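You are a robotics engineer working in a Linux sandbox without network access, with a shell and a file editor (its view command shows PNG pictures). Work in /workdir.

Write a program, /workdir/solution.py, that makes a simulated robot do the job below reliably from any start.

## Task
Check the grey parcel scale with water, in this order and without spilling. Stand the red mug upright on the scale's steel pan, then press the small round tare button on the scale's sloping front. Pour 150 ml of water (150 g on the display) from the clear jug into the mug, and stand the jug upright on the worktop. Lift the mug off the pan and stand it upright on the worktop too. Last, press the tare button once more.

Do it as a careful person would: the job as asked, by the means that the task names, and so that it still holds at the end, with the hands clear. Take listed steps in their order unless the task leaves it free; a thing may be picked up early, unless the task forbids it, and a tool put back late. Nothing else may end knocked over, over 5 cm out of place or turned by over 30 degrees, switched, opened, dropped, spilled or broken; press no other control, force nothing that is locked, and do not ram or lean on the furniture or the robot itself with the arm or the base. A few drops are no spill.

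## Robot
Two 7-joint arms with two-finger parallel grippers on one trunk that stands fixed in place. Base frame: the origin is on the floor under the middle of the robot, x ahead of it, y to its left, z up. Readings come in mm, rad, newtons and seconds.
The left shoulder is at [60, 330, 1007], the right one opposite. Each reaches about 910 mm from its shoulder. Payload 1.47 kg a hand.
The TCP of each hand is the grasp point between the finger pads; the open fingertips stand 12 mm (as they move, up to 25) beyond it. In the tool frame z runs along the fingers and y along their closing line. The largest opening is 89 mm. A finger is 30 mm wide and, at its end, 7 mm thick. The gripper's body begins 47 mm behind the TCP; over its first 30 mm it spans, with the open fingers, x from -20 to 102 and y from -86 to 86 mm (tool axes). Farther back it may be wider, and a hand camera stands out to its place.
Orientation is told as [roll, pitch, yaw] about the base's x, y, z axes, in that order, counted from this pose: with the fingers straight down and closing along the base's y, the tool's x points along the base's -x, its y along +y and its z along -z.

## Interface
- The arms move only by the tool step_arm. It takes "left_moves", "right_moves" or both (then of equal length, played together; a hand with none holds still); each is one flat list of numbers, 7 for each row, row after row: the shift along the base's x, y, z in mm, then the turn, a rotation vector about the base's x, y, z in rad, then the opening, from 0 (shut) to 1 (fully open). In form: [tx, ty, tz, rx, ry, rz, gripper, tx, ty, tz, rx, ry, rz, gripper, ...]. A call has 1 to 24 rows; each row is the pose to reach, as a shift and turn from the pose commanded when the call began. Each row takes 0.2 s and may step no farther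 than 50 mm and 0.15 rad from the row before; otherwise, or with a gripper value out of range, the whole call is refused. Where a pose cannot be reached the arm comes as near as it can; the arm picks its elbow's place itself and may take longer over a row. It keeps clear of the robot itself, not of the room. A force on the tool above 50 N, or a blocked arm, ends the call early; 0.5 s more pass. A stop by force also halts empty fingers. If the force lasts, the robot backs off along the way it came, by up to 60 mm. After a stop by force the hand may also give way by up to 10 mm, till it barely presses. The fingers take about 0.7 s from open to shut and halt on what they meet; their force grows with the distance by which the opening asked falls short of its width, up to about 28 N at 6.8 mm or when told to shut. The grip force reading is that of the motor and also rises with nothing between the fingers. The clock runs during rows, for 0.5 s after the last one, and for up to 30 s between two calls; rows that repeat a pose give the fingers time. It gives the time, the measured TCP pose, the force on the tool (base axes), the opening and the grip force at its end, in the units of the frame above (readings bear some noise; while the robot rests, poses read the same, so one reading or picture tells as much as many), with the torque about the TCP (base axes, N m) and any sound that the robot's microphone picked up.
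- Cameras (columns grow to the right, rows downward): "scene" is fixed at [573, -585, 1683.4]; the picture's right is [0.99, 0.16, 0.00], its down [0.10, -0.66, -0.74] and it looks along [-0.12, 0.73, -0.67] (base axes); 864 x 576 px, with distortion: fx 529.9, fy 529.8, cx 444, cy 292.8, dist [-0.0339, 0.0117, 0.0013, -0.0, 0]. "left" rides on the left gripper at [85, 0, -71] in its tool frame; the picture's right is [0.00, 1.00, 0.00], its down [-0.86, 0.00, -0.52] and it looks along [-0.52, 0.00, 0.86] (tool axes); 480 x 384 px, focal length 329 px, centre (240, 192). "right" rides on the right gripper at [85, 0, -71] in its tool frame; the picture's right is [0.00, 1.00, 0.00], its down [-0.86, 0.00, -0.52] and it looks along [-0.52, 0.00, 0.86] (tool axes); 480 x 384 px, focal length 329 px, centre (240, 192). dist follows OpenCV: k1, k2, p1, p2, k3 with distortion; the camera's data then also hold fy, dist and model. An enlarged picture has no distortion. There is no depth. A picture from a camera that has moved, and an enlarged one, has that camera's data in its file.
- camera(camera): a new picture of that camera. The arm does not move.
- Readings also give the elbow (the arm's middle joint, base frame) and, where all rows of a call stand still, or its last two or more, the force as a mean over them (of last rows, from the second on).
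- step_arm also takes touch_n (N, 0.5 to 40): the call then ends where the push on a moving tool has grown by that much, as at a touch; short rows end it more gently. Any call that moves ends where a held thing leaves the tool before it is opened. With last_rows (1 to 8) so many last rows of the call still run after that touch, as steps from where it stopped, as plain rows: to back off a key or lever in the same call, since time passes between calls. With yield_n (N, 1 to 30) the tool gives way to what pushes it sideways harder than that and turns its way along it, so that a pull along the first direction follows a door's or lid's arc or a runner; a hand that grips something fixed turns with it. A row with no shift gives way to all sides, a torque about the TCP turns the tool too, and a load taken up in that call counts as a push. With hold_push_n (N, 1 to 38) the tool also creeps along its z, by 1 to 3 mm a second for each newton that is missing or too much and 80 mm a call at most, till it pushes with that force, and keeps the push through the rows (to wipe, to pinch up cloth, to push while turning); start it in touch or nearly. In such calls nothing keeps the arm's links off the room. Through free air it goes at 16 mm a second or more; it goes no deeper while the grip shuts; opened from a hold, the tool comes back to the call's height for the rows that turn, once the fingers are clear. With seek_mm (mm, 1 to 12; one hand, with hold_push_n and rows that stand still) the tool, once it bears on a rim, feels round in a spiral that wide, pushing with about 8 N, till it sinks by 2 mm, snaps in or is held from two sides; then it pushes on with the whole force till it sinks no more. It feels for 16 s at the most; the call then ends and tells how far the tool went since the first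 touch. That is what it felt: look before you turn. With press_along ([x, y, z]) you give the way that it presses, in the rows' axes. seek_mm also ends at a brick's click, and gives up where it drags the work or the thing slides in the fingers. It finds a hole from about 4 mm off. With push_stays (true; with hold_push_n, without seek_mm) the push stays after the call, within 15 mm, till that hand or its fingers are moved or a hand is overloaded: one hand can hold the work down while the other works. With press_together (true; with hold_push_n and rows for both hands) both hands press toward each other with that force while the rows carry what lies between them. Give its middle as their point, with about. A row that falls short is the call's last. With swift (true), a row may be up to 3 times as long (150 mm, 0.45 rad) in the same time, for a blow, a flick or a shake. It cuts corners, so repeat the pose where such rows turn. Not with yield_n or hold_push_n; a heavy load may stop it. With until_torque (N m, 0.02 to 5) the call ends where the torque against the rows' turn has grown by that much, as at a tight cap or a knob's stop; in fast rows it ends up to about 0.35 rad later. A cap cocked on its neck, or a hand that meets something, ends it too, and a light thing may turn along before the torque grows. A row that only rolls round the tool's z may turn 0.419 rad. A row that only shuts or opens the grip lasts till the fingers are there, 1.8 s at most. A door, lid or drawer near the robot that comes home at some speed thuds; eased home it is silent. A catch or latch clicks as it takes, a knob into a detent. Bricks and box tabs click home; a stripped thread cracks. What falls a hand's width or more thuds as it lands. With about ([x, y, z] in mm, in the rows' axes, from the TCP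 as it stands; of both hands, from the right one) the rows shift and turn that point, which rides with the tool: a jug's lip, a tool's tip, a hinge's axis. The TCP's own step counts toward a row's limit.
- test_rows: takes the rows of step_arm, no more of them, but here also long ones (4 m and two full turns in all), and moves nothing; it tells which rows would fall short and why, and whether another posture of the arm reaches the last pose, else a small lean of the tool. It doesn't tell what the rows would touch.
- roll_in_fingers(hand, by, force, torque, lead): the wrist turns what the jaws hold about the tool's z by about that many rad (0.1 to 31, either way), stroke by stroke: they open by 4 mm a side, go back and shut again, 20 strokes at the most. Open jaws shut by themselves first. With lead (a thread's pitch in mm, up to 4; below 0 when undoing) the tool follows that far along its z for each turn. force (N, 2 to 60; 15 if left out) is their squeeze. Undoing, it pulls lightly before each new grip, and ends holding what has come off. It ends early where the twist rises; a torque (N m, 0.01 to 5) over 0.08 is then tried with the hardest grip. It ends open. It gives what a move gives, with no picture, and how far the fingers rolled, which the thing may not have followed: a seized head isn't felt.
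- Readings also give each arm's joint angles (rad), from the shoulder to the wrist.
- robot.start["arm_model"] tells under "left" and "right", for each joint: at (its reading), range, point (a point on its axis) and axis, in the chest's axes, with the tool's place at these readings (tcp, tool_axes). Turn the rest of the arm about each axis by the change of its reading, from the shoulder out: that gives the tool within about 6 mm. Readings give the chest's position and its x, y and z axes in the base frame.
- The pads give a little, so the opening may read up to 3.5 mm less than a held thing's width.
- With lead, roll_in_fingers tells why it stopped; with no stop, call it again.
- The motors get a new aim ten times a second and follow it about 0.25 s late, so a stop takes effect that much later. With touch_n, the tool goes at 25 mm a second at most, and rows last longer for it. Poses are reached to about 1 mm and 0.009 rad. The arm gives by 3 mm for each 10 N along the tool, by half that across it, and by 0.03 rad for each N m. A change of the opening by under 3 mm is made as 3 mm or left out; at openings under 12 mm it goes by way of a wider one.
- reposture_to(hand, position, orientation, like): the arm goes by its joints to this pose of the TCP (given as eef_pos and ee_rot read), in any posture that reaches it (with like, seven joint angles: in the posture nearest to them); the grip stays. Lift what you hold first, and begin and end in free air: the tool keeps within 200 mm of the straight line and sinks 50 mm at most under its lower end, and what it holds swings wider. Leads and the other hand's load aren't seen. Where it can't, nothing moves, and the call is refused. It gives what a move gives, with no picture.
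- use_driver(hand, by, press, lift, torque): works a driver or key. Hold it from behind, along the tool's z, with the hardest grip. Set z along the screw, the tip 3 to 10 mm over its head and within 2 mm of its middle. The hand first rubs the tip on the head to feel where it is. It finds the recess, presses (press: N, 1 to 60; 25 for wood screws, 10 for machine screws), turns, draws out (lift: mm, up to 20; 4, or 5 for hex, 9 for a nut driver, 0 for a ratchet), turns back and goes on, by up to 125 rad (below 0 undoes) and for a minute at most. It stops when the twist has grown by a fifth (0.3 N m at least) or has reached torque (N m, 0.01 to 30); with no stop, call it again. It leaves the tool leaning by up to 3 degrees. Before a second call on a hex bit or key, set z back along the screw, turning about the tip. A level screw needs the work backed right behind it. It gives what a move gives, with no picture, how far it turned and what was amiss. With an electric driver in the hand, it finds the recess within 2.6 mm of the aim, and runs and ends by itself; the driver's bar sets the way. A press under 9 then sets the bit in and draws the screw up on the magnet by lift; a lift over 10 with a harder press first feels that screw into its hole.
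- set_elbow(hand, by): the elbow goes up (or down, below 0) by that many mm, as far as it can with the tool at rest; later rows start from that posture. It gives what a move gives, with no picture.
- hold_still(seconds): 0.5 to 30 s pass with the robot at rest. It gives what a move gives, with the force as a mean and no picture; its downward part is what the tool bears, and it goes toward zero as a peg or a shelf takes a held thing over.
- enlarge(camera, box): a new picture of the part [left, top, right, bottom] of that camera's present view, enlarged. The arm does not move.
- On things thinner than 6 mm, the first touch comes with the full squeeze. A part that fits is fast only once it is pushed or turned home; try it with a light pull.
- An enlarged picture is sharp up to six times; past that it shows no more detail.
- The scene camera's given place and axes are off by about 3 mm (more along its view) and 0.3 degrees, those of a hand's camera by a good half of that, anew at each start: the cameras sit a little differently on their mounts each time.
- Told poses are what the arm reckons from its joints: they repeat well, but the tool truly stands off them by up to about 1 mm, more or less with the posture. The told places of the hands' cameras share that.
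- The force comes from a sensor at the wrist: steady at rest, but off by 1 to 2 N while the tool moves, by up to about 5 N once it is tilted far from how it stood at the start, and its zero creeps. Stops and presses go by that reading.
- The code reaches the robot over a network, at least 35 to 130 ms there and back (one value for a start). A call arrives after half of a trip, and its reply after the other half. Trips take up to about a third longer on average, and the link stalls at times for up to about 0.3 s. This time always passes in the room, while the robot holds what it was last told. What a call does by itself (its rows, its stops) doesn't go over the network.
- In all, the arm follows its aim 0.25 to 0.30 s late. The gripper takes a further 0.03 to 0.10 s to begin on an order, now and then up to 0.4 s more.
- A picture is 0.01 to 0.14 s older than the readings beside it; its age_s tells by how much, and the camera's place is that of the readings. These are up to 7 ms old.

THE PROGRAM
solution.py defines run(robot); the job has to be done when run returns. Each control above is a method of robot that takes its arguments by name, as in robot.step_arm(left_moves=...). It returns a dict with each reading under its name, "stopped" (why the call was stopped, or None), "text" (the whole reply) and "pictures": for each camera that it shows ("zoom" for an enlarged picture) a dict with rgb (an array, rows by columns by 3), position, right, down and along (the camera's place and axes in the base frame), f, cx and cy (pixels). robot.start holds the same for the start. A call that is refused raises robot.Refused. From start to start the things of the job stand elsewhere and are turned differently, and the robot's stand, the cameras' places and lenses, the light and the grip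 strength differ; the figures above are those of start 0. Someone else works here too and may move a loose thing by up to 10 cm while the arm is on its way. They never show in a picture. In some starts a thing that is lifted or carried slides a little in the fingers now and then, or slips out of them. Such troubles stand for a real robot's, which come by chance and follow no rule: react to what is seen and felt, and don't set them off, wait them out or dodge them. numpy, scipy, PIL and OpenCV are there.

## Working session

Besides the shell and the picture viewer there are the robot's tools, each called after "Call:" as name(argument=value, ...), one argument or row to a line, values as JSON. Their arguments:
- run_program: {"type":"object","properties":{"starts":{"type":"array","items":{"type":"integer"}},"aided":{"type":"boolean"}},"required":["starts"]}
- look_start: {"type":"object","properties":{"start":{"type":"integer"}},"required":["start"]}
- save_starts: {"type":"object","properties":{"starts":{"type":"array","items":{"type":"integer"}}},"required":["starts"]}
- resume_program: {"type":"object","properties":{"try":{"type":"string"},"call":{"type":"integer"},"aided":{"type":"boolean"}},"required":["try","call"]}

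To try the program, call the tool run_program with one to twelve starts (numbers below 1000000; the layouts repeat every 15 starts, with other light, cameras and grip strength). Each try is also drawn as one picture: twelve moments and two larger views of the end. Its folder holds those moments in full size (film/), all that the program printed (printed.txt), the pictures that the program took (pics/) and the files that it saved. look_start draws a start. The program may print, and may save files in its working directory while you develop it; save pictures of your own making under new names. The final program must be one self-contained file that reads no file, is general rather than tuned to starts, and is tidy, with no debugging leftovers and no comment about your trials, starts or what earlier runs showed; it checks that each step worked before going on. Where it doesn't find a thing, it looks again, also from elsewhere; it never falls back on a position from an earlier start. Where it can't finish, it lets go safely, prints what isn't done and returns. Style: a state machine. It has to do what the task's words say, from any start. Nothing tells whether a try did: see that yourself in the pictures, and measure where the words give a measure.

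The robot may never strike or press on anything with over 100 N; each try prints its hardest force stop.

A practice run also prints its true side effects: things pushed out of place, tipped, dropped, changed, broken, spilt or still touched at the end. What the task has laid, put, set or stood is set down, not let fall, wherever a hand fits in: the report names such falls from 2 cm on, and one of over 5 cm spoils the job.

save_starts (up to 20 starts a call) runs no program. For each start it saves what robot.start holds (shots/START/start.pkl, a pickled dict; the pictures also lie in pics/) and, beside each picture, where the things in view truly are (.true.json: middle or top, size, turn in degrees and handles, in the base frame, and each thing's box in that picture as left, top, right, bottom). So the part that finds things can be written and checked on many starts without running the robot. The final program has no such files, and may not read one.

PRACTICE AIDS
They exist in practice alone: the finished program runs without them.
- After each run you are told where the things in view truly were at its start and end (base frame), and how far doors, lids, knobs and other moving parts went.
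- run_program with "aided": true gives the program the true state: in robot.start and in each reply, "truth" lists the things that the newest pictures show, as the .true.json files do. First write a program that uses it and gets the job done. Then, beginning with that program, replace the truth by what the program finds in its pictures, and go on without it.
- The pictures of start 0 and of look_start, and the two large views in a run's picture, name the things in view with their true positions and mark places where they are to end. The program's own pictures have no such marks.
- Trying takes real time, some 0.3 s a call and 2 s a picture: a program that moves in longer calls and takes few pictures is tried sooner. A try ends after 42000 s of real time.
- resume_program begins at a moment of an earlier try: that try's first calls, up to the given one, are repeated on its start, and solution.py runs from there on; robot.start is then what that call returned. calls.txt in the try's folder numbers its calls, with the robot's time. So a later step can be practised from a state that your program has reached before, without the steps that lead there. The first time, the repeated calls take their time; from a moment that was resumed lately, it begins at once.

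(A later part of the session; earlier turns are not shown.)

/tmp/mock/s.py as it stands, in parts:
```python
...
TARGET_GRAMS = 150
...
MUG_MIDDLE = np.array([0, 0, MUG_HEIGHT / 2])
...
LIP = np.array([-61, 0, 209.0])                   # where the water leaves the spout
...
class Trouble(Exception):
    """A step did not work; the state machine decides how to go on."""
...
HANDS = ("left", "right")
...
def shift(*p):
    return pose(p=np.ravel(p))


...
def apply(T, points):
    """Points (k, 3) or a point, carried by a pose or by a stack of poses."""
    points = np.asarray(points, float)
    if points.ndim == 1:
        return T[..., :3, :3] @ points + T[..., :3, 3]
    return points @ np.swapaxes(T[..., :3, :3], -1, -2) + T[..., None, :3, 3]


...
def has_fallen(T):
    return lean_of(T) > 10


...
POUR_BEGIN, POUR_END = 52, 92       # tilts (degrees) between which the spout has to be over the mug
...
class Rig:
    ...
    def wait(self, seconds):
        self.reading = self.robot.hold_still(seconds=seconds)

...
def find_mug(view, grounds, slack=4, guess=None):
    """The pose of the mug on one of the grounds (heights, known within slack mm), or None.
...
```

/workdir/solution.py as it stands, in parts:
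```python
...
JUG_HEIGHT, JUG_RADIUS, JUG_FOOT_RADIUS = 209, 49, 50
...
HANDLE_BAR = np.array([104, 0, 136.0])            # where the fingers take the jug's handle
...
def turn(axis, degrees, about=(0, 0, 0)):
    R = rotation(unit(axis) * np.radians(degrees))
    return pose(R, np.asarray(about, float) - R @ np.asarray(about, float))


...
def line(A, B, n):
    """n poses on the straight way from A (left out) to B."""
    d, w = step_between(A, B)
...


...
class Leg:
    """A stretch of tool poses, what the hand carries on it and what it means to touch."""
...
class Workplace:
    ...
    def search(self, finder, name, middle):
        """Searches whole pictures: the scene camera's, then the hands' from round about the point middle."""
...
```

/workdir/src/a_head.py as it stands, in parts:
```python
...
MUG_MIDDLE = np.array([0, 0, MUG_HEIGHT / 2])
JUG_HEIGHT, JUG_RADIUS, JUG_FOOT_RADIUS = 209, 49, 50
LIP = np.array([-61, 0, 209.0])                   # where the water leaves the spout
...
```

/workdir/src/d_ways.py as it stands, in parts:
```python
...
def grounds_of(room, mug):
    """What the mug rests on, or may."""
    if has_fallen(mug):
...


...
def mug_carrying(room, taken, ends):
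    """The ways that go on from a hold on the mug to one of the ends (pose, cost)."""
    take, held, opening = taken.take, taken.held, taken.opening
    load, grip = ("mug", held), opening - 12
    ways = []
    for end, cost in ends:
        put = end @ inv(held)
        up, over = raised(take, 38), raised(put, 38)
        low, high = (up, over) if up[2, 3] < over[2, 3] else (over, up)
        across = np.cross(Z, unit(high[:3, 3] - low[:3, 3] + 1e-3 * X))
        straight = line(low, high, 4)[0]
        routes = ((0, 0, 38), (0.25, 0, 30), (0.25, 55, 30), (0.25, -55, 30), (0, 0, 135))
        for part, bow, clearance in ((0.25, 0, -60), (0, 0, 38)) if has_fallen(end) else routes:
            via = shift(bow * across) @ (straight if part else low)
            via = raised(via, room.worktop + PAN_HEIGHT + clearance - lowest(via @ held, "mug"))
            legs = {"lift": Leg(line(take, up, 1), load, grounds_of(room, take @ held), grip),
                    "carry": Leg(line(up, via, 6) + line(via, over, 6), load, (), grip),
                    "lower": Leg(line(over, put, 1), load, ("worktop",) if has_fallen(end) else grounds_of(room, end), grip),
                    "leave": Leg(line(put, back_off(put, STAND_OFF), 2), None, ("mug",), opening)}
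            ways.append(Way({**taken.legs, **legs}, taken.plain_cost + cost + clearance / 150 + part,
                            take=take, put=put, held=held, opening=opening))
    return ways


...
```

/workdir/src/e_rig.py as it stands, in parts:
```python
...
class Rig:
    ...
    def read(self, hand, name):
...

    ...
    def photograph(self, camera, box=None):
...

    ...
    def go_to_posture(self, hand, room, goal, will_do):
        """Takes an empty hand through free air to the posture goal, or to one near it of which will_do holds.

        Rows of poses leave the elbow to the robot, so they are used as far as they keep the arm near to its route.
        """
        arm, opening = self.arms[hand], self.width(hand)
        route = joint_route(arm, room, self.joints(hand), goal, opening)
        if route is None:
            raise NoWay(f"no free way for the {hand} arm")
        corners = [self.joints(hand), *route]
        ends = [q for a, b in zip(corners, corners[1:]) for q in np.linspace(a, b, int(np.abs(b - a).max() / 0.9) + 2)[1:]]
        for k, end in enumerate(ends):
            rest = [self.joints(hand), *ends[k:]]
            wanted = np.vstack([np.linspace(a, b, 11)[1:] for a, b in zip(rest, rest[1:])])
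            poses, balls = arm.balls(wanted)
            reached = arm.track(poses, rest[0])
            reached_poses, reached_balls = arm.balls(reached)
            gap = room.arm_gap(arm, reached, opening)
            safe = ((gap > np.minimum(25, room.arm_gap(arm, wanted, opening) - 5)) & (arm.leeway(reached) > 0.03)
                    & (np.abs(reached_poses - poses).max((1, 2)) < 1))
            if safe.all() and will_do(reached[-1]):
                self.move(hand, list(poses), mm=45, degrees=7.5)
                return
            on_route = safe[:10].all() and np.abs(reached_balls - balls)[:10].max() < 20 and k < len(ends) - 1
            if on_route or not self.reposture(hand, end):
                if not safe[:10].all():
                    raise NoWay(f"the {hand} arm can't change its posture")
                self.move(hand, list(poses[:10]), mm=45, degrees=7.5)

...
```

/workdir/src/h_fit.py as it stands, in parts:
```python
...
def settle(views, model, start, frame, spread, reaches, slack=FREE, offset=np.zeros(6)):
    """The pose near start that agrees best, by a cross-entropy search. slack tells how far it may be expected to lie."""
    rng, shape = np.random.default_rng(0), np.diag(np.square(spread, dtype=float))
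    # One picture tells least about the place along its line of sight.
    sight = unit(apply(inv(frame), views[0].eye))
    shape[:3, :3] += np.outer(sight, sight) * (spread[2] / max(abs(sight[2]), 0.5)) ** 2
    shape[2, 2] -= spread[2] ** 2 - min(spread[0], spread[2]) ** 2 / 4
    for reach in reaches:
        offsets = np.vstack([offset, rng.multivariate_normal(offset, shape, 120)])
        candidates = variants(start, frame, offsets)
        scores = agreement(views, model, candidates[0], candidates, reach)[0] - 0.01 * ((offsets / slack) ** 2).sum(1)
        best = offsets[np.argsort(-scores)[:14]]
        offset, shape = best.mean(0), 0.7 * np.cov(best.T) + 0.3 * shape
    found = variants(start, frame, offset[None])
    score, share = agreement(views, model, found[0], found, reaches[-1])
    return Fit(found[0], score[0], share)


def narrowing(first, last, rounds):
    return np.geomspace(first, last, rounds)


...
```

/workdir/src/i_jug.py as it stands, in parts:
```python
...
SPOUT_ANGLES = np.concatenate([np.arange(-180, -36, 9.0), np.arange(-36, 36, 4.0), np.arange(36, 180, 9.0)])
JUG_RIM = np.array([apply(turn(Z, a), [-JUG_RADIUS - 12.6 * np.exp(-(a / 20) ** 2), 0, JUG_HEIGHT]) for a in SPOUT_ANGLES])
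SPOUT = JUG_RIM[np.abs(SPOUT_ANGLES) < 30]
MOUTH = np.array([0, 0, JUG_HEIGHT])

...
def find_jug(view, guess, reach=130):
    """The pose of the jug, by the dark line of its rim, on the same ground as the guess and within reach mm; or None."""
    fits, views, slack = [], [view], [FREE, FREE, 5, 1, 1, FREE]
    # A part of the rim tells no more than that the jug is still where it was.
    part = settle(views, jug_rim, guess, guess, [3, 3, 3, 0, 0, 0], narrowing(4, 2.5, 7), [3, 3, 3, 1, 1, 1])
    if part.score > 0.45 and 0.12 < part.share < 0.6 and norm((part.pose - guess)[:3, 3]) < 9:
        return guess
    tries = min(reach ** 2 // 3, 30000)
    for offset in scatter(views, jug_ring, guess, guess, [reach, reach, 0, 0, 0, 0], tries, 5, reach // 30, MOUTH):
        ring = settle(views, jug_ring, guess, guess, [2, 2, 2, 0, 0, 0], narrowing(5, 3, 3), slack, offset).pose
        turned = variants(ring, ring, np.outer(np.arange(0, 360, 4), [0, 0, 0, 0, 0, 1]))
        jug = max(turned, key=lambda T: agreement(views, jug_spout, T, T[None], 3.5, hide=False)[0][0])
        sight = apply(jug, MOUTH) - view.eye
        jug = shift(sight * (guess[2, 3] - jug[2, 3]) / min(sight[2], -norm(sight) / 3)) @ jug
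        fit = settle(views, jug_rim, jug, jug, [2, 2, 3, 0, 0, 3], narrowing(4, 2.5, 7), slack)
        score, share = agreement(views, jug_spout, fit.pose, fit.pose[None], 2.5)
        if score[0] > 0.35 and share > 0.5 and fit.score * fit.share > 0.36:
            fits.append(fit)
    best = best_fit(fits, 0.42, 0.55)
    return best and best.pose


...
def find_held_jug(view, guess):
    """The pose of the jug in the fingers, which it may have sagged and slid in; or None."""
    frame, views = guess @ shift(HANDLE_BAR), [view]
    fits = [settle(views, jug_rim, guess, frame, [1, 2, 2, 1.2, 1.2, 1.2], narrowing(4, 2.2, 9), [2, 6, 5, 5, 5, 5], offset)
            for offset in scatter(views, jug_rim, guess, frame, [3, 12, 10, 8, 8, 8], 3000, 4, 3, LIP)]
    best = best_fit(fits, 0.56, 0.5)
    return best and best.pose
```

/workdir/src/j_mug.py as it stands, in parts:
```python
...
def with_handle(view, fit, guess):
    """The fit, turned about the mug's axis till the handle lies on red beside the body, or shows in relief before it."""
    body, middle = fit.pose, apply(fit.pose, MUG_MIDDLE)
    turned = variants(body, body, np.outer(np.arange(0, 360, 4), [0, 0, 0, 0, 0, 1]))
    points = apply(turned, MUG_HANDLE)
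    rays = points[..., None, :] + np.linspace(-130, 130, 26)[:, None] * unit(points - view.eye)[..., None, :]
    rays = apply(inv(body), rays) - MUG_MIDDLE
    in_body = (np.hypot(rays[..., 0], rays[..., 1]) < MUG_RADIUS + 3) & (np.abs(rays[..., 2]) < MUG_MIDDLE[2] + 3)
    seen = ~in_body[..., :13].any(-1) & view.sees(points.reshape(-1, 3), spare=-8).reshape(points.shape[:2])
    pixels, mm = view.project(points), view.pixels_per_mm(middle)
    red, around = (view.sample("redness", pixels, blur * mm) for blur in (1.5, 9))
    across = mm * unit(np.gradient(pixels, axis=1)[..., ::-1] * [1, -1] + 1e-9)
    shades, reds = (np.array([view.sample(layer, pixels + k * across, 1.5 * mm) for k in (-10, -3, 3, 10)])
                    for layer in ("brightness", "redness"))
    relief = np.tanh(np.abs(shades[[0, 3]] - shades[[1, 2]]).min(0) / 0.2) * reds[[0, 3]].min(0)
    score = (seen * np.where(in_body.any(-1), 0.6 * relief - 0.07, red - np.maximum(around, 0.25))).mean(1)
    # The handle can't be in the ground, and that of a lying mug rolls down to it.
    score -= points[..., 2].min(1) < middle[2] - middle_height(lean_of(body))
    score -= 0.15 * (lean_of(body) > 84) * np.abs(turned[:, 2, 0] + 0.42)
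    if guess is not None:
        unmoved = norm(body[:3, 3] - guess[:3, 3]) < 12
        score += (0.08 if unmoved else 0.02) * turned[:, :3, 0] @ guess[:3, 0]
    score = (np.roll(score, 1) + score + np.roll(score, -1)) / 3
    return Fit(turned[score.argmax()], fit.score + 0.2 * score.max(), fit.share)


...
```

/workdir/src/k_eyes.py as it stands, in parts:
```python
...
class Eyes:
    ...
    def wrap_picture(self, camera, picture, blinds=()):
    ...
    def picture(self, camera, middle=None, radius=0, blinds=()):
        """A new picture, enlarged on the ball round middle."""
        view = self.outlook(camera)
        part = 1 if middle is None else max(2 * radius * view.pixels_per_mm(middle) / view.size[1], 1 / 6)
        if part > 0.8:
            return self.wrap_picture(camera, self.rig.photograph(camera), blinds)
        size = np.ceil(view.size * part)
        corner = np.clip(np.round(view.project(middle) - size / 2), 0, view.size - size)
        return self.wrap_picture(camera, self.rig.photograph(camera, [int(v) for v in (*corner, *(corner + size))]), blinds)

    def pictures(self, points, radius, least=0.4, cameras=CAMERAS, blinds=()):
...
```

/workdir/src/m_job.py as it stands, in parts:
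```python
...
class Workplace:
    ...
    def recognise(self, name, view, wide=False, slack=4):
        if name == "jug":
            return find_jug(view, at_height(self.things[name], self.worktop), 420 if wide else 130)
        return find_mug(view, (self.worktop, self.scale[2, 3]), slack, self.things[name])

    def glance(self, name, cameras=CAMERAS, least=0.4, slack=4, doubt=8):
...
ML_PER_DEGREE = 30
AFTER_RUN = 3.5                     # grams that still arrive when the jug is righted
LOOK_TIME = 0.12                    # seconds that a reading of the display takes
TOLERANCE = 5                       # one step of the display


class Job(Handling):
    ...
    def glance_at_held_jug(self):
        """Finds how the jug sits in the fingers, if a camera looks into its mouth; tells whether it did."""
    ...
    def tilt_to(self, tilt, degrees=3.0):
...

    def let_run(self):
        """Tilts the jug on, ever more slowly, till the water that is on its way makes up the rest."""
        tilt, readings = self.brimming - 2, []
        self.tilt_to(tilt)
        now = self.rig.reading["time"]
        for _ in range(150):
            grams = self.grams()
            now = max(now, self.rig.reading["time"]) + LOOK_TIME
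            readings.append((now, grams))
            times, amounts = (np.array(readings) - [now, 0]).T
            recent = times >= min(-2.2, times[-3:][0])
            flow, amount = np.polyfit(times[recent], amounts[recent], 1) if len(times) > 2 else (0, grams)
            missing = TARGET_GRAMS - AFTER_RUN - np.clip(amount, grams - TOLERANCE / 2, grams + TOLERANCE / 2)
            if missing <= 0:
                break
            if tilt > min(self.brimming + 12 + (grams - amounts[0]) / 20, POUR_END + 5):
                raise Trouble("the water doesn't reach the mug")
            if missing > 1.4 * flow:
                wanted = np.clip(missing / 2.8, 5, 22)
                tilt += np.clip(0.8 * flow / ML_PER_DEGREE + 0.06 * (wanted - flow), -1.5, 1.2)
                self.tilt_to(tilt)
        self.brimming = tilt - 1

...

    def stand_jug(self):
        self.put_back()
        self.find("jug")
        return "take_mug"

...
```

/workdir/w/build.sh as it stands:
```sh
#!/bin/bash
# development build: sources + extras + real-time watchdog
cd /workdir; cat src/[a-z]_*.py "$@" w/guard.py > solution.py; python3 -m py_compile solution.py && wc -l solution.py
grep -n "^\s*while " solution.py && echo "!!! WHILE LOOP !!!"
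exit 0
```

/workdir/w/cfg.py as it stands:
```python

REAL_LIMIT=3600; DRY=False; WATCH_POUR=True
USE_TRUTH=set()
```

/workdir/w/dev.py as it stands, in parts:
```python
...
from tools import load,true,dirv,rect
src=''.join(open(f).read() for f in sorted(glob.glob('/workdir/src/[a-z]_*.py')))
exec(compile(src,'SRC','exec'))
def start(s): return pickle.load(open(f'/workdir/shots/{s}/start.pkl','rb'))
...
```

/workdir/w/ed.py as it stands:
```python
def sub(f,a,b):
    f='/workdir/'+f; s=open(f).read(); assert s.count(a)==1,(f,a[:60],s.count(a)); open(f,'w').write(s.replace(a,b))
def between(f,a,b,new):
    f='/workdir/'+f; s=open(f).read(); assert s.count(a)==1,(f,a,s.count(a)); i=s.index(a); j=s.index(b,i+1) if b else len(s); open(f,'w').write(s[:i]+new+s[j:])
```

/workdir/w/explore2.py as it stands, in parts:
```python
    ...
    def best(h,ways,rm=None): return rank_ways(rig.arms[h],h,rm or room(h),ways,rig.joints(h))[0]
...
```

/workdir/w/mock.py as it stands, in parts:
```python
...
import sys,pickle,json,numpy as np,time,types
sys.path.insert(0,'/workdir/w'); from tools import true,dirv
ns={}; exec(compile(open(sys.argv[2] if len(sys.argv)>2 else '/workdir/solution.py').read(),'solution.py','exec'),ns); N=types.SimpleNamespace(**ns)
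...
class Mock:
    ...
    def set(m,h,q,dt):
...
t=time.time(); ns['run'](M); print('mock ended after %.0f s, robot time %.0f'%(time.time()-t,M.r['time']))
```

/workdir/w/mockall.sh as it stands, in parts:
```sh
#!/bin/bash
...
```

```bash
cd /workdir; cp -r src src_bak_028; cat > /tmp/e1.py <<'EOF'
import sys; sys.path.insert(0,'/workdir/w')
from ed import *
sub('src/m_job.py','''        return find_mug(view, (self.worktop, self.scale[2, 3]), slack, self.things[name])
''','''        grounds = self.worktop, self.scale[2, 3]
        mug = find_mug(view, grounds, slack, self.things[name])
        if mug is None or view.camera in HANDS or has_fallen(mug):
            return mug
        return grounded(mug, MUG_MIDDLE, view.eye, min(grounds, key=lambda z: abs(z - mug[2, 3])))
''')
sub('src/h_fit.py','''def narrowing(''','''def grounded(thing, mark, eye, ground):
    """The pose, slid along the sight of its point mark till it stands on the ground, which tells its distance best."""
    sight = apply(thing, mark) - eye
    return shift(sight * (ground - thing[2, 3]) / min(sight[2], -norm(sight) / 3)) @ thing


def narrowing(''')
sub('src/i_jug.py','''        sight = apply(jug, MOUTH) - view.eye
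        jug = shift(sight * (guess[2, 3] - jug[2, 3]) / min(sight[2], -norm(sight) / 3)) @ jug
''','''        jug = grounded(jug, MOUTH, view.eye, guess[2, 3])
''')
sub('src/m_job.py','''AFTER_RUN = 3.5                     # grams that still arrive when the jug is righted
''','')
sub('src/m_job.py','''TOLERANCE = 5                       # one step of the display
''','''DISPLAY_STEP = 5                    # grams
''')
between('src/m_job.py','    def let_run(self):','    def stand_jug(self):','''    def follow_lip(self):
        """Keeps track of the lip as the jug creeps in the fingers. The tilt is left as reckoned, for a steady flow."""
        before = self.held
        if self.glance_at_held_jug():
            crept = apply(self.held, LIP) - apply(before, LIP)
            self.held = shift(np.clip(crept / 2, -3, 3)) @ before

    def let_run(self):
        """Tilts the jug on, ever more slowly, till the last of the water trickles in."""
        tilt, readings = self.brimming - 2, []
        self.tilt_to(tilt)
        now = self.rig.reading["time"]
        for look in range(200):
            grams = self.grams()
            if grams >= TARGET_GRAMS:
                break
            now = max(now, self.rig.reading["time"]) + LOOK_TIME
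            readings.append((now, grams))
            times, amounts = (np.array(readings) - [now, 0]).T
            recent = times >= min(-2.2, times[-3:][0])
            flow, amount = np.polyfit(times[recent], amounts[recent], 1) if len(times) > 2 else (0, grams)
            missing = TARGET_GRAMS - DISPLAY_STEP / 2 - np.clip(amount, grams - DISPLAY_STEP / 2, grams + 1)
            if tilt > min(self.brimming + 12 + (grams - amounts[0]) / 20, POUR_END + 5):
                raise Trouble("the water doesn't reach the mug")
            if missing > 1.4 * flow:
                wanted = np.clip(missing / 2.8, 5, 22)
                tilt += np.clip(0.8 * flow / ML_PER_DEGREE + 0.06 * (wanted - flow), -1.5, 1.2)
                self.tilt_to(tilt)
                if look % 2 and missing > 30:
                    self.follow_lip()
        self.brimming = tilt - 1

    def pour(self):
        self.glance_at_held_jug()
        grams = self.grams()
        if grams >= TARGET_GRAMS:
            self.poured = True
            print(f"The display shows {grams} g" + (", which is too much." if grams > TARGET_GRAMS else "."))
            return "stand_jug"
        try:
            self.let_run()
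        finally:
            if self.load:
                self.tilt_to(58, 4)
        self.rig.wait(1)
        return "pour"

''')
EOF
python3 /tmp/e1.py; cat src/[a-z]_*.py > /tmp/final.py; python3 -m pyflakes /tmp/final.py 2>&1 | head; python3 -m pycodestyle --max-line-length=120 /tmp/final.py 2>&1 | head -3; awk 'length>120{print FILENAME": "FNR": "length}' src/*.py; grep -n "TOLERANCE\|AFTER_RUN" src/*.py w/mock.py; cat w/mock.py | head -120
```

```text
python3.13: No module named pyflakes
python3.13: No module named pycodestyle
src/d_ways.py: 121: 125
src/e_rig.py: 100: 123
src/h_fit.py: 63: 121
src/i_jug.py: 4: 123
src/i_jug.py: 22: 121
src/i_jug.py: 50: 124
src/j_mug.py: 34: 121
src/k_eyes.py: 56: 124
# kinematic stand-in for the robot: checks that a build runs to its end before it goes to the simulator
import sys,pickle,json,numpy as np,time,types
sys.path.insert(0,'/workdir/w'); from tools import true,dirv
ns={}; exec(compile(open(sys.argv[2] if len(sys.argv)>2 else '/workdir/solution.py').read(),'solution.py','exec'),ns); N=types.SimpleNamespace(**ns)
ns['pickle']=types.SimpleNamespace(dump=lambda *a:0); ns['pack']=lambda v:0; ns['open']=lambda *a:0
ns['USE_TRUTH']={'find_mug','find_jug','find_scale','find_button','find_held_jug'}
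s=int(sys.argv[1]); st=pickle.load(open(f'/workdir/shots/{s}/start.pkl','rb')); T=true(s)
Rot=N.Rotation; FD=N.FINGERS_DOWN
class Mock:
    class Refused(Exception): pass
    def __init__(m):
        m.start=st; m.r=dict(st,stopped=None,text=''); m.arms={h:N.Arm(st,h) for h in N.HANDS}; m.held=None; m.tare=0; m.water=0; m.onset=75; m.gap=(999,0)
        p=T['parcel scale pan']; m.S=N.standing([*p['top'][:2],1015],p['yaw'])
        m.P={n:N.standing(np.array(T[k]['centre'])-o*dirv(T[k]['yaw'])-[0,0,z],T[k]['yaw']) for n,k,o,z in(('mug','mug',19,47.3),('jug','water jug',24,105))}
        st['truth']=m.truth()
    def truth(m):
        d=lambda k,P,c,h:dict(name=k,centre=N.apply(P,c),yaw=N.bearing(P[:3,0]),tilt=N.lean_of(P),handles=[N.apply(P,h)])
        return [d('mug',m.P['mug'],[19,0,47.3],[54,0,55]),d('water jug',m.P['jug'],[24,0,105],[104.5,0,134]),dict(name='parcel scale pan',top=m.S[:3,3],yaw=N.heading_of(m.S)),dict(name='parcel scale tare button',handles=[N.apply(m.S,N.BUTTON)])]
    def gross(m): return (300+m.water)*(abs(m.P['mug'][2,3]-1015)<8)
    def set(m,h,q,dt):
        P=m.arms[h].forward(q)[0][0]; m.r['time']+=dt
        m.r[h+'_joint angles']=list(np.ravel(q)); m.r[h+'_eef_pos']=list(P[:3,3]); m.r[h+'_ee_rot']=list(Rot.from_matrix(P[:3,:3]@FD).as_euler('xyz')); F=0
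        if m.held and m.held[0]==h:
            n=m.held[1]; m.P[n]=P@m.held[2]; l=N.apply(N.inv(m.S),m.P[n][:3,3]); ground=1015 if abs(l[0])<150 and abs(l[1])<112 else 910
            F=-{'mug':3,'jug':12}[n]+3*max(0,ground-N.apply(m.P[n],N.circle(45,0,12))[:,2].min())
        elif m.r[h+'_gripper_width']<1:
            d=N.apply(N.inv(m.S),N.apply(P,[0,0,25]))-N.BUTTON
            if np.linalg.norm(d)<25: F=max(0,-3*(d@N.SLOPE))
        m.r[h+'_contact_force']=[0,0,F]; m.flow(dt); return P,F
    def flow(m,dt):
        for _ in range(10): m.water+=dt/10*0.05*max(0,29*(N.lean_of(m.P['jug'])-m.onset)-m.water)**1.5
    def fresh(m): m.r=dict(m.r,stopped=None,text='')
    def reposture_to(m,hand,position,orientation,like): m.fresh(); m.set(hand,np.array(like),2); return m.r
    def hold_still(m,seconds): m.fresh(); m.r['time']+=seconds+.5; m.flow(seconds+.5); return m.r
    def camera(m,camera):
        p=dict(st['pictures'][camera]); m.flow(.1)
        if camera!='scene': C=m.arms[camera].forward(np.array(m.r[camera+'_joint angles']))[0][0]@N.CAMERA_MOUNT; p.update(position=C[:3,3],right=C[:3,0],down=C[:3,1],along=C[:3,2])
        m.r['time']+=.1
        return dict(stopped=None,text='',pictures={camera:p,'zoom':p},truth=m.truth())
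    def enlarge(m,camera,box): return m.camera(camera)
    def step_arm(m,touch_n=50,**k):
        m.fresh()
        for h in N.HANDS:
            if h+'_moves' in k:
                q=np.array([m.r[h+'_joint angles']]); P0=m.arms[h].forward(q)[0][0]; rows=np.reshape(k[h+'_moves'],(-1,7)); assert len(rows)<=24; F0=m.r[h+'_contact_force'][2]
                d=np.diff(np.vstack([np.zeros(7),rows]),axis=0); assert np.linalg.norm(d[:,:3],axis=1).max()<=50 and np.linalg.norm(d[:,3:6],axis=1).max()<=.155,d
                for r in rows:
                    q,miss=m.arms[h].solve(N.pose(N.rotation(r[3:6])@P0[:3,:3],P0[:3,3]+r[:3]),q,6); P,F=m.set(h,q,.2)
                    if miss[0]>3: m.r['text']='out of reach'; break
                    if F-F0>touch_n:
                        m.r['stopped']='touch'
                        if not m.held: m.tare=m.gross(); m.r['text']='heard: click'
                        break
                m.r['time']+=.5; m.flow(.5)
                if r[6]>0: m.r[h+'_gripper_width']=89*r[6]; m.held=None if m.held and m.held[0]==h else m.held
                elif not m.held:
                    w=0
                    for n,c,rad,wd in(('mug',[0,0,80],48,78),('jug',N.HANDLE_BAR,10,17)):
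                        dd=np.linalg.norm(N.apply(m.P[n],c)-P[:3,3])
                        if dd<rad: m.held=(h,n,N.inv(P)@m.P[n]); w=4 if n=='mug' and dd>25 else wd
                    m.r[h+'_gripper_width']=w
        return m.r
ns['fit_scale']=lambda v,S,k:N.Fit(M.S,1,1)
M=Mock(); M.r['left_wrist_torque']=M.r['right_wrist_torque']=[0,0,0]; ns['_read']=lambda v,S:int(5*round((M.gross()-M.tare)/5))
t=time.time(); ns['run'](M); print('mock ended after %.0f s, robot time %.0f'%(time.time()-t,M.r['time']))
```

```bash
cd /workdir; cat > /tmp/e2.py <<'EOF'
import sys; sys.path.insert(0,'/workdir/w')
from ed import *
sub('src/d_ways.py','''            legs = {"lift": Leg(line(take, up, 1), load, grounds_of(room, take @ held), grip),
''','''            ground = ("worktop",) if has_fallen(end) else grounds_of(room, end)
            legs = {"lift": Leg(line(take, up, 1), load, grounds_of(room, take @ held), grip),
''')
sub('src/d_ways.py','''load, ("worktop",) if has_fallen(end) else grounds_of(room, end), grip),''','''load, ground, grip),''')
sub('src/e_rig.py','''        ends = [q for a, b in zip(corners, corners[1:]) for q in np.linspace(a, b, int(np.abs(b - a).max() / 0.9) + 2)[1:]]
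''','''        ends = [q for a, b in zip(corners, corners[1:])
                for q in np.linspace(a, b, int(np.abs(b - a).max() / 0.9) + 2)[1:]]
''')
sub('src/h_fit.py','''"""The pose near start that agrees best, by a cross-entropy search. slack tells how far it may be expected to lie."""''','''"""The pose near start that agrees best, by a cross-entropy search. It is expected within about slack of start."""''')
sub('src/i_jug.py','''JUG_RIM = np.array([apply(turn(Z, a), [-JUG_RADIUS - 12.6 * np.exp(-(a / 20) ** 2), 0, JUG_HEIGHT]) for a in SPOUT_ANGLES])
''','''JUG_RIM = np.array([apply(turn(Z, a), [-JUG_RADIUS - 12.6 * np.exp(-(a / 20) ** 2), 0, JUG_HEIGHT])
                    for a in SPOUT_ANGLES])
''')
sub('src/i_jug.py','''"""The pose of the jug, by the dark line of its rim, on the same ground as the guess and within reach mm; or None."""''','''"""The jug's pose, by the dark line of its rim, on the same ground as the guess and within reach mm; or None."""''')
sub('src/i_jug.py','''    frame, views = guess @ shift(HANDLE_BAR), [view]
    fits = [settle(views, jug_rim, guess, frame, [1, 2, 2, 1.2, 1.2, 1.2], narrowing(4, 2.2, 9), [2, 6, 5, 5, 5, 5], offset)
''','''    frame, views, slack = guess @ shift(HANDLE_BAR), [view], [2, 6, 5, 5, 5, 5]
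    fits = [settle(views, jug_rim, guess, frame, [1, 2, 2, 1.2, 1.2, 1.2], narrowing(4, 2.2, 9), slack, offset)
''')
sub('src/j_mug.py','''"""The fit, turned about the mug's axis till the handle lies on red beside the body, or shows in relief before it."""''','''"""The fit, turned about its axis till the handle lies on red beside the body, or shows in relief before it."""''')
sub('src/k_eyes.py','''        return self.wrap_picture(camera, self.rig.photograph(camera, [int(v) for v in (*corner, *(corner + size))]), blinds)
''','''        box = [int(v) for v in (*corner, *(corner + size))]
        return self.wrap_picture(camera, self.rig.photograph(camera, box), blinds)
''')
EOF
python3 /tmp/e2.py
cat > w/final.py <<'EOF'
import glob,ast,re,collections,sys
s='\n\n\n'.join(open(f).read().strip('\n') for f in sorted(glob.glob('/workdir/src/[a-z]_*.py')))+'\n'
s=re.sub(r'\n{4,}','\n\n\n',s)
out=sys.argv[1] if len(sys.argv)>1 else '/workdir/solution.py'
open(out,'w').write(s); t=ast.parse(s); compile(s,'s','exec')
print(s.count('\n'),'lines; long:',[i+1 for i,l in enumerate(s.split('\n')) if len(l)>120], 'while:',sum(isinstance(n,ast.While) for n in ast.walk(t)))
loads=collections.Counter(n.id for n in ast.walk(t) if isinstance(n,ast.Name) and isinstance(n.ctx,ast.Load))
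attrs=collections.Counter(n.attr for n in ast.walk(t) if isinstance(n,ast.Attribute) and isinstance(n.ctx,ast.Load))
strs={n.value for n in ast.walk(t) if isinstance(n,ast.Constant) and isinstance(n.value,str)}
for n in ast.walk(t):
    if isinstance(n,(ast.FunctionDef,ast.ClassDef)) and not(loads[n.name] or attrs[n.name] or n.name in strs or n.name.startswith('__') or n.name=='run'): print('unused def',n.name)
    if isinstance(n,ast.Attribute) and isinstance(n.ctx,ast.Store) and not attrs[n.attr]: print('unused attr',n.attr)
    if isinstance(n,(ast.Import,ast.ImportFrom)):
        for a in n.names:
            if not loads[a.asname or a.name]: print('unused import',a.name)
    if isinstance(n,ast.FunctionDef):
        l={m.id for m in ast.walk(n) if isinstance(m,ast.Name) and isinstance(m.ctx,ast.Load)}
        st={m.id for m in ast.walk(n) if isinstance(m,ast.Name) and isinstance(m.ctx,ast.Store)}|{a.arg for a in n.args.args}
        u=st-l-{'_','self','eye'}
        if u: print('unused local',n.name,u)
for n in t.body:
    if isinstance(n,ast.Assign):
        for m in ast.walk(n):
            if isinstance(m,ast.Name) and isinstance(m.ctx,ast.Store) and not loads[m.id]: print('unused const',m.id)
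import builtins
defined={n.id for n in ast.walk(t) if isinstance(n,ast.Name) and isinstance(n.ctx,ast.Store)}|{n.name for n in ast.walk(t) if isinstance(n,(ast.FunctionDef,ast.ClassDef,ast.ExceptHandler))}|{n.arg for n in ast.walk(t) if isinstance(n,ast.arg)}|{a.asname or a.name for n in ast.walk(t) if isinstance(n,(ast.Import,ast.ImportFrom)) for a in n.names}
print('undefined',set(loads)-defined-set(dir(builtins)))
EOF
python3 w/final.py /tmp/final.py
sed -i 's/WATCH_POUR=True/WATCH_POUR=False/' w/cfg.py; w/build.sh w/cfg.py w/shadow.py; (time timeout 560 w/mockall.sh) 2>&1 | cut -c1-230
```

```text
1985 lines; long: [] while: 0
unused local laid_mugs {'arm'}
unused const JUG_FOOT_RADIUS
undefined set()
2109 solution.py
0: rep 1 look lll | l1.7o89p60 l2.6o0p73 l1.5o44p14 l2.3o89p72 l2.7o0p73  | The display shows 150 g.;OK; 26 s, robot time 199;
1: rep 2 look rrr | l2.1o89p72 l1.8o0p73 l3.6o44p14 l2.3o89p72 l1.8o0p59  | The display shows 150 g.;OK; 26 s, robot time 220;
2: rep 5 look rlllNNrl | l3.2o89p72 l3.5o0p73 l3.1o44p14 l1.9o89p45 l3.8o0p73  | The display shows 150 g.;OK; 27 s, robot time 231;
3: rep 0 look rll | l3.2o89p72 l5.4o0p85 l4.0o44p14 l3.2o89p72 l4.8o0p85  | The display shows 150 g.;OK; 23 s, robot time 209;
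4: rep 0 look rll | l1.4o89p60 l2.2o0p73 l1.4o44p14 l1.7o89p72 l2.2o0p73  | The display shows 150 g.;OK; 27 s, robot time 208;
5: rep 0 look rll | l1.5o89p45 l3.7o0p51 l1.6o44p14 l1.9o89p45 l3.9o0p51  | The display shows 150 g.;OK; 17 s, robot time 199;
6: rep 5 look llllrl | l1.5o89p72 l0.6o0p59 l3.4o44p23 l1.5o89p72 l0.6o0p59  | The display shows 150 g.;OK; 29 s, robot time 229;
7: rep 0 look lll | l1.9o89p72 l3.4o0p69 l1.7o44p14 l1.7o89p72 l3.4o0p69  | The display shows 150 g.;OK; 26 s, robot time 196;
8: rep 3 look rrr | l2.0o89p72 l0.5o0p59 l3.3o44p32 l1.6o89p60 l0.5o0p59  | The display shows 150 g.;OK; 28 s, robot time 211;
9: rep 6 look rlllrl | l1.7o89p60 l1.7o0p67 l3.7o44p4 l2.3o89p72 l1.6o0p59  | The display shows 150 g.;OK; 30 s, robot time 236;
10: rep 5 look rrr | l1.4o89p60 l0.5o0p59 l3.3o44p32 l1.4o89p60 l0.4o0p59  | The display shows 150 g.;OK; 28 s, robot time 215;
11: rep 3 look rlllll | l1.4o89p60 l1.6o0p67 r1.8o44p4 l1.4o89p60 l1.4o0p59  | The display shows 150 g.;OK; 32 s, robot time 229;
12: rep 5 look rllNNNNNNN | l1.7o89p60 l0.4o0p59 l4.0o44p14 l1.8o89p45 l0.2o0p59  | The display shows 150 g.;OK; 26 s, robot time 213;
13: rep 2 look rll | l3.7o36p60 l3.0o0p73 l1.1o44p14 l4.9o89p75 l2.8o0p85  | The display shows 150 g.;OK; 37 s, robot time 202;
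14: rep 1 look rlllrl | l3.7o36p60 l4.9o0p65 l1.0o44p14 l4.1o36p60 l4.9o0p65  | The display shows 150 g.;OK; 36 s, robot time 216;

real	3m41.951s
user	6m26.553s
sys	0m29.588s
```

```bash
cd /workdir; sed -i 's/^JUG_HEIGHT, JUG_RADIUS, JUG_FOOT_RADIUS = 209, 49, 50/JUG_HEIGHT, JUG_RADIUS = 209, 49/' src/a_head.py; w/build.sh w/cfg.py w/shadow.py; (time timeout 570 w/mockall.sh $(seq 105 134)) 2>&1 | cut -c1-230
```

```text
2109 solution.py
105: rep 1 look lll | l1.7o89p60 l2.6o0p73 l1.6o44p14 l2.3o89p72 l2.7o0p73  | The display shows 150 g.;OK; 26 s, robot time 202;
106: rep 2 look rrr | l2.1o89p72 l1.8o0p73 l3.2o44p14 l2.2o89p72 l1.8o0p59  | The display shows 150 g.;OK; 25 s, robot time 225;
107: rep 3 look rllNNNN | l3.1o89p72 l3.5o0p73 l3.0o44p14 l1.9o89p45 l3.8o0p48  | The display shows 150 g.;OK; 25 s, robot time 218;
108: rep 0 look rll | l3.2o89p72 l5.4o0p85 l4.0o44p14 l3.2o89p72 l4.8o0p85  | The display shows 150 g.;OK; 22 s, robot time 211;
109: rep 0 look rll | l1.4o89p60 l2.2o0p73 l1.4o44p14 l1.7o89p72 l2.2o0p73  | The display shows 150 g.;OK; 26 s, robot time 208;
110: rep 0 look rllrr | l1.5o89p45 l3.7o0p51 l2.6o44p14 l1.9o89p45 l4.0o0p51  | The display shows 150 g.;OK; 18 s, robot time 215;
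111: rep 5 look llllrl | l1.5o89p72 l0.7o0p59 l3.4o44p23 l1.5o89p72 l0.6o0p59  | The display shows 150 g.;OK; 29 s, robot time 229;
112: rep 2 look llllrl | l1.9o89p72 l3.4o0p85 l1.2o44p14 l1.6o89p72 l3.4o0p69  | The display shows 150 g.;OK; 28 s, robot time 217;
113: rep 3 look rrlrrl | l2.0o89p72 l0.5o0p59 l3.2o44p32 l1.6o89p60 l0.5o0p59  | The display shows 150 g.;OK; 30 s, robot time 227;
114: rep 6 look rlllrrl | l1.7o89p60 l1.6o0p59 l4.5o44p4 l2.3o89p72 l1.6o0p59  | The display shows 150 g.;OK; 29 s, robot time 241;
115: rep 4 look rrlrrl | l1.5o89p60 l0.5o0p59 l3.1o44p32 l1.5o89p60 l0.5o0p59  | The display shows 150 g.;OK; 29 s, robot time 231;
116: rep 1 look rllNNNNNl | l1.4o89p60 l1.6o0p67 r2.0o44p14 l1.3o89p60 l1.5o0p59  | The display shows 150 g.;OK; 32 s, robot time 227;
117: rep 6 look rlllrl | l1.7o89p60 l0.4o0p59 l3.2o44p14 l1.8o89p60 l0.2o0p59  | The display shows 150 g.;OK; 25 s, robot time 219;
118: rep 2 look rll | l3.7o36p60 l3.0o0p73 l1.1o44p14 l4.9o89p75 l2.8o0p85  | The display shows 150 g.;OK; 38 s, robot time 202;
119: rep 3 look rll | l3.6o36p60 l4.8o0p65 l1.3o44p14 l4.1o36p60 l5.0o0p65  | The display shows 150 g.;OK; 35 s, robot time 202;
120: rep 1 look lll | l1.7o89p60 l2.6o0p73 l1.6o44p14 l2.3o89p72 l2.7o0p73  | The display shows 150 g.;OK; 26 s, robot time 201;
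121: rep 3 look rrlrNNrrl | l2.1o89p72 l1.8o0p73 l4.3o44p14 l2.2o89p72 l1.8o0p59  | The display shows 150 g.;OK; 30 s, robot time 260;
122: rep 4 look rlllrl | l3.1o89p72 l3.5o0p73 l2.2o44p14 l1.9o89p45 l3.8o0p73  | The display shows 150 g.;OK; 25 s, robot time 233;
123: rep 3 look rll | l3.2o89p72 l5.4o0p85 l4.0o44p14 l3.2o89p72 l4.8o0p85  | The display shows 150 g.;OK; 22 s, robot time 216;
124: rep 0 look rll | l1.4o89p60 l2.2o0p73 l1.4o44p14 l1.6o89p72 l2.2o0p73  | The display shows 150 g.;OK; 28 s, robot time 200;
125: rep 0 look rlllrrl | l1.5o89p45 l3.7o0p51 l2.6o44p14 l1.9o89p45 l3.9o0p51  | The display shows 150 g.;OK; 19 s, robot time 222;
126: rep 4 look lll | l1.6o89p72 l0.7o0p59 l3.3o44p23 l1.5o89p72 l0.6o0p59  | The display shows 150 g.;OK; 27 s, robot time 213;
127: rep 4 look llllrl | l1.9o89p72 l3.4o0p69 l1.6o44p14 l1.6o89p72 l3.4o0p69  | The display shows 150 g.;OK; 30 s, robot time 221;
128: rep 1 look rrlrrl | l2.0o89p72 l0.5o0p59 l3.2o44p32 l1.6o89p60 l0.5o0p59  | The display shows 150 g.;OK; 29 s, robot time 224;
129: rep 6 look rlllrrrl | l1.7o89p60 l1.7o0p67 l4.7o44p4 l2.3o89p72 l1.5o0p59  | The display shows 150 g.;OK; 31 s, robot time 245;
130: rep 6 look rrlrrl | l1.5o89p60 l0.5o0p59 l3.3o44p32 l1.5o89p60 l0.5o0p59  | The display shows 150 g.;OK; 29 s, robot time 232;
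131: rep 1 look rllNN | l1.4o89p60 l1.6o0p67 r2.0o44p14 l1.3o89p60 l1.5o0p59  | The display shows 150 g.;OK; 30 s, robot time 217;
132: rep 5 look rlllrl | l1.7o89p60 l0.4o0p59 l4.0o44p14 l1.8o89p45 l0.2o0p59  | The display shows 150 g.;OK; 26 s, robot time 219;
133: rep 2 look rll | l3.7o36p60 l3.0o0p73 l1.1o44p14 l4.9o89p75 l2.8o0p85  | The display shows 150 g.;OK; 38 s, robot time 202;
134: rep 3 look rll | l3.7o36p60 l4.9o0p65 l1.3o44p14 l4.1o36p60 l4.9o0p65  | The display shows 150 g.;OK; 35 s, robot time 202;

real	7m16.573s
user	12m57.113s
sys	0m58.468s
```

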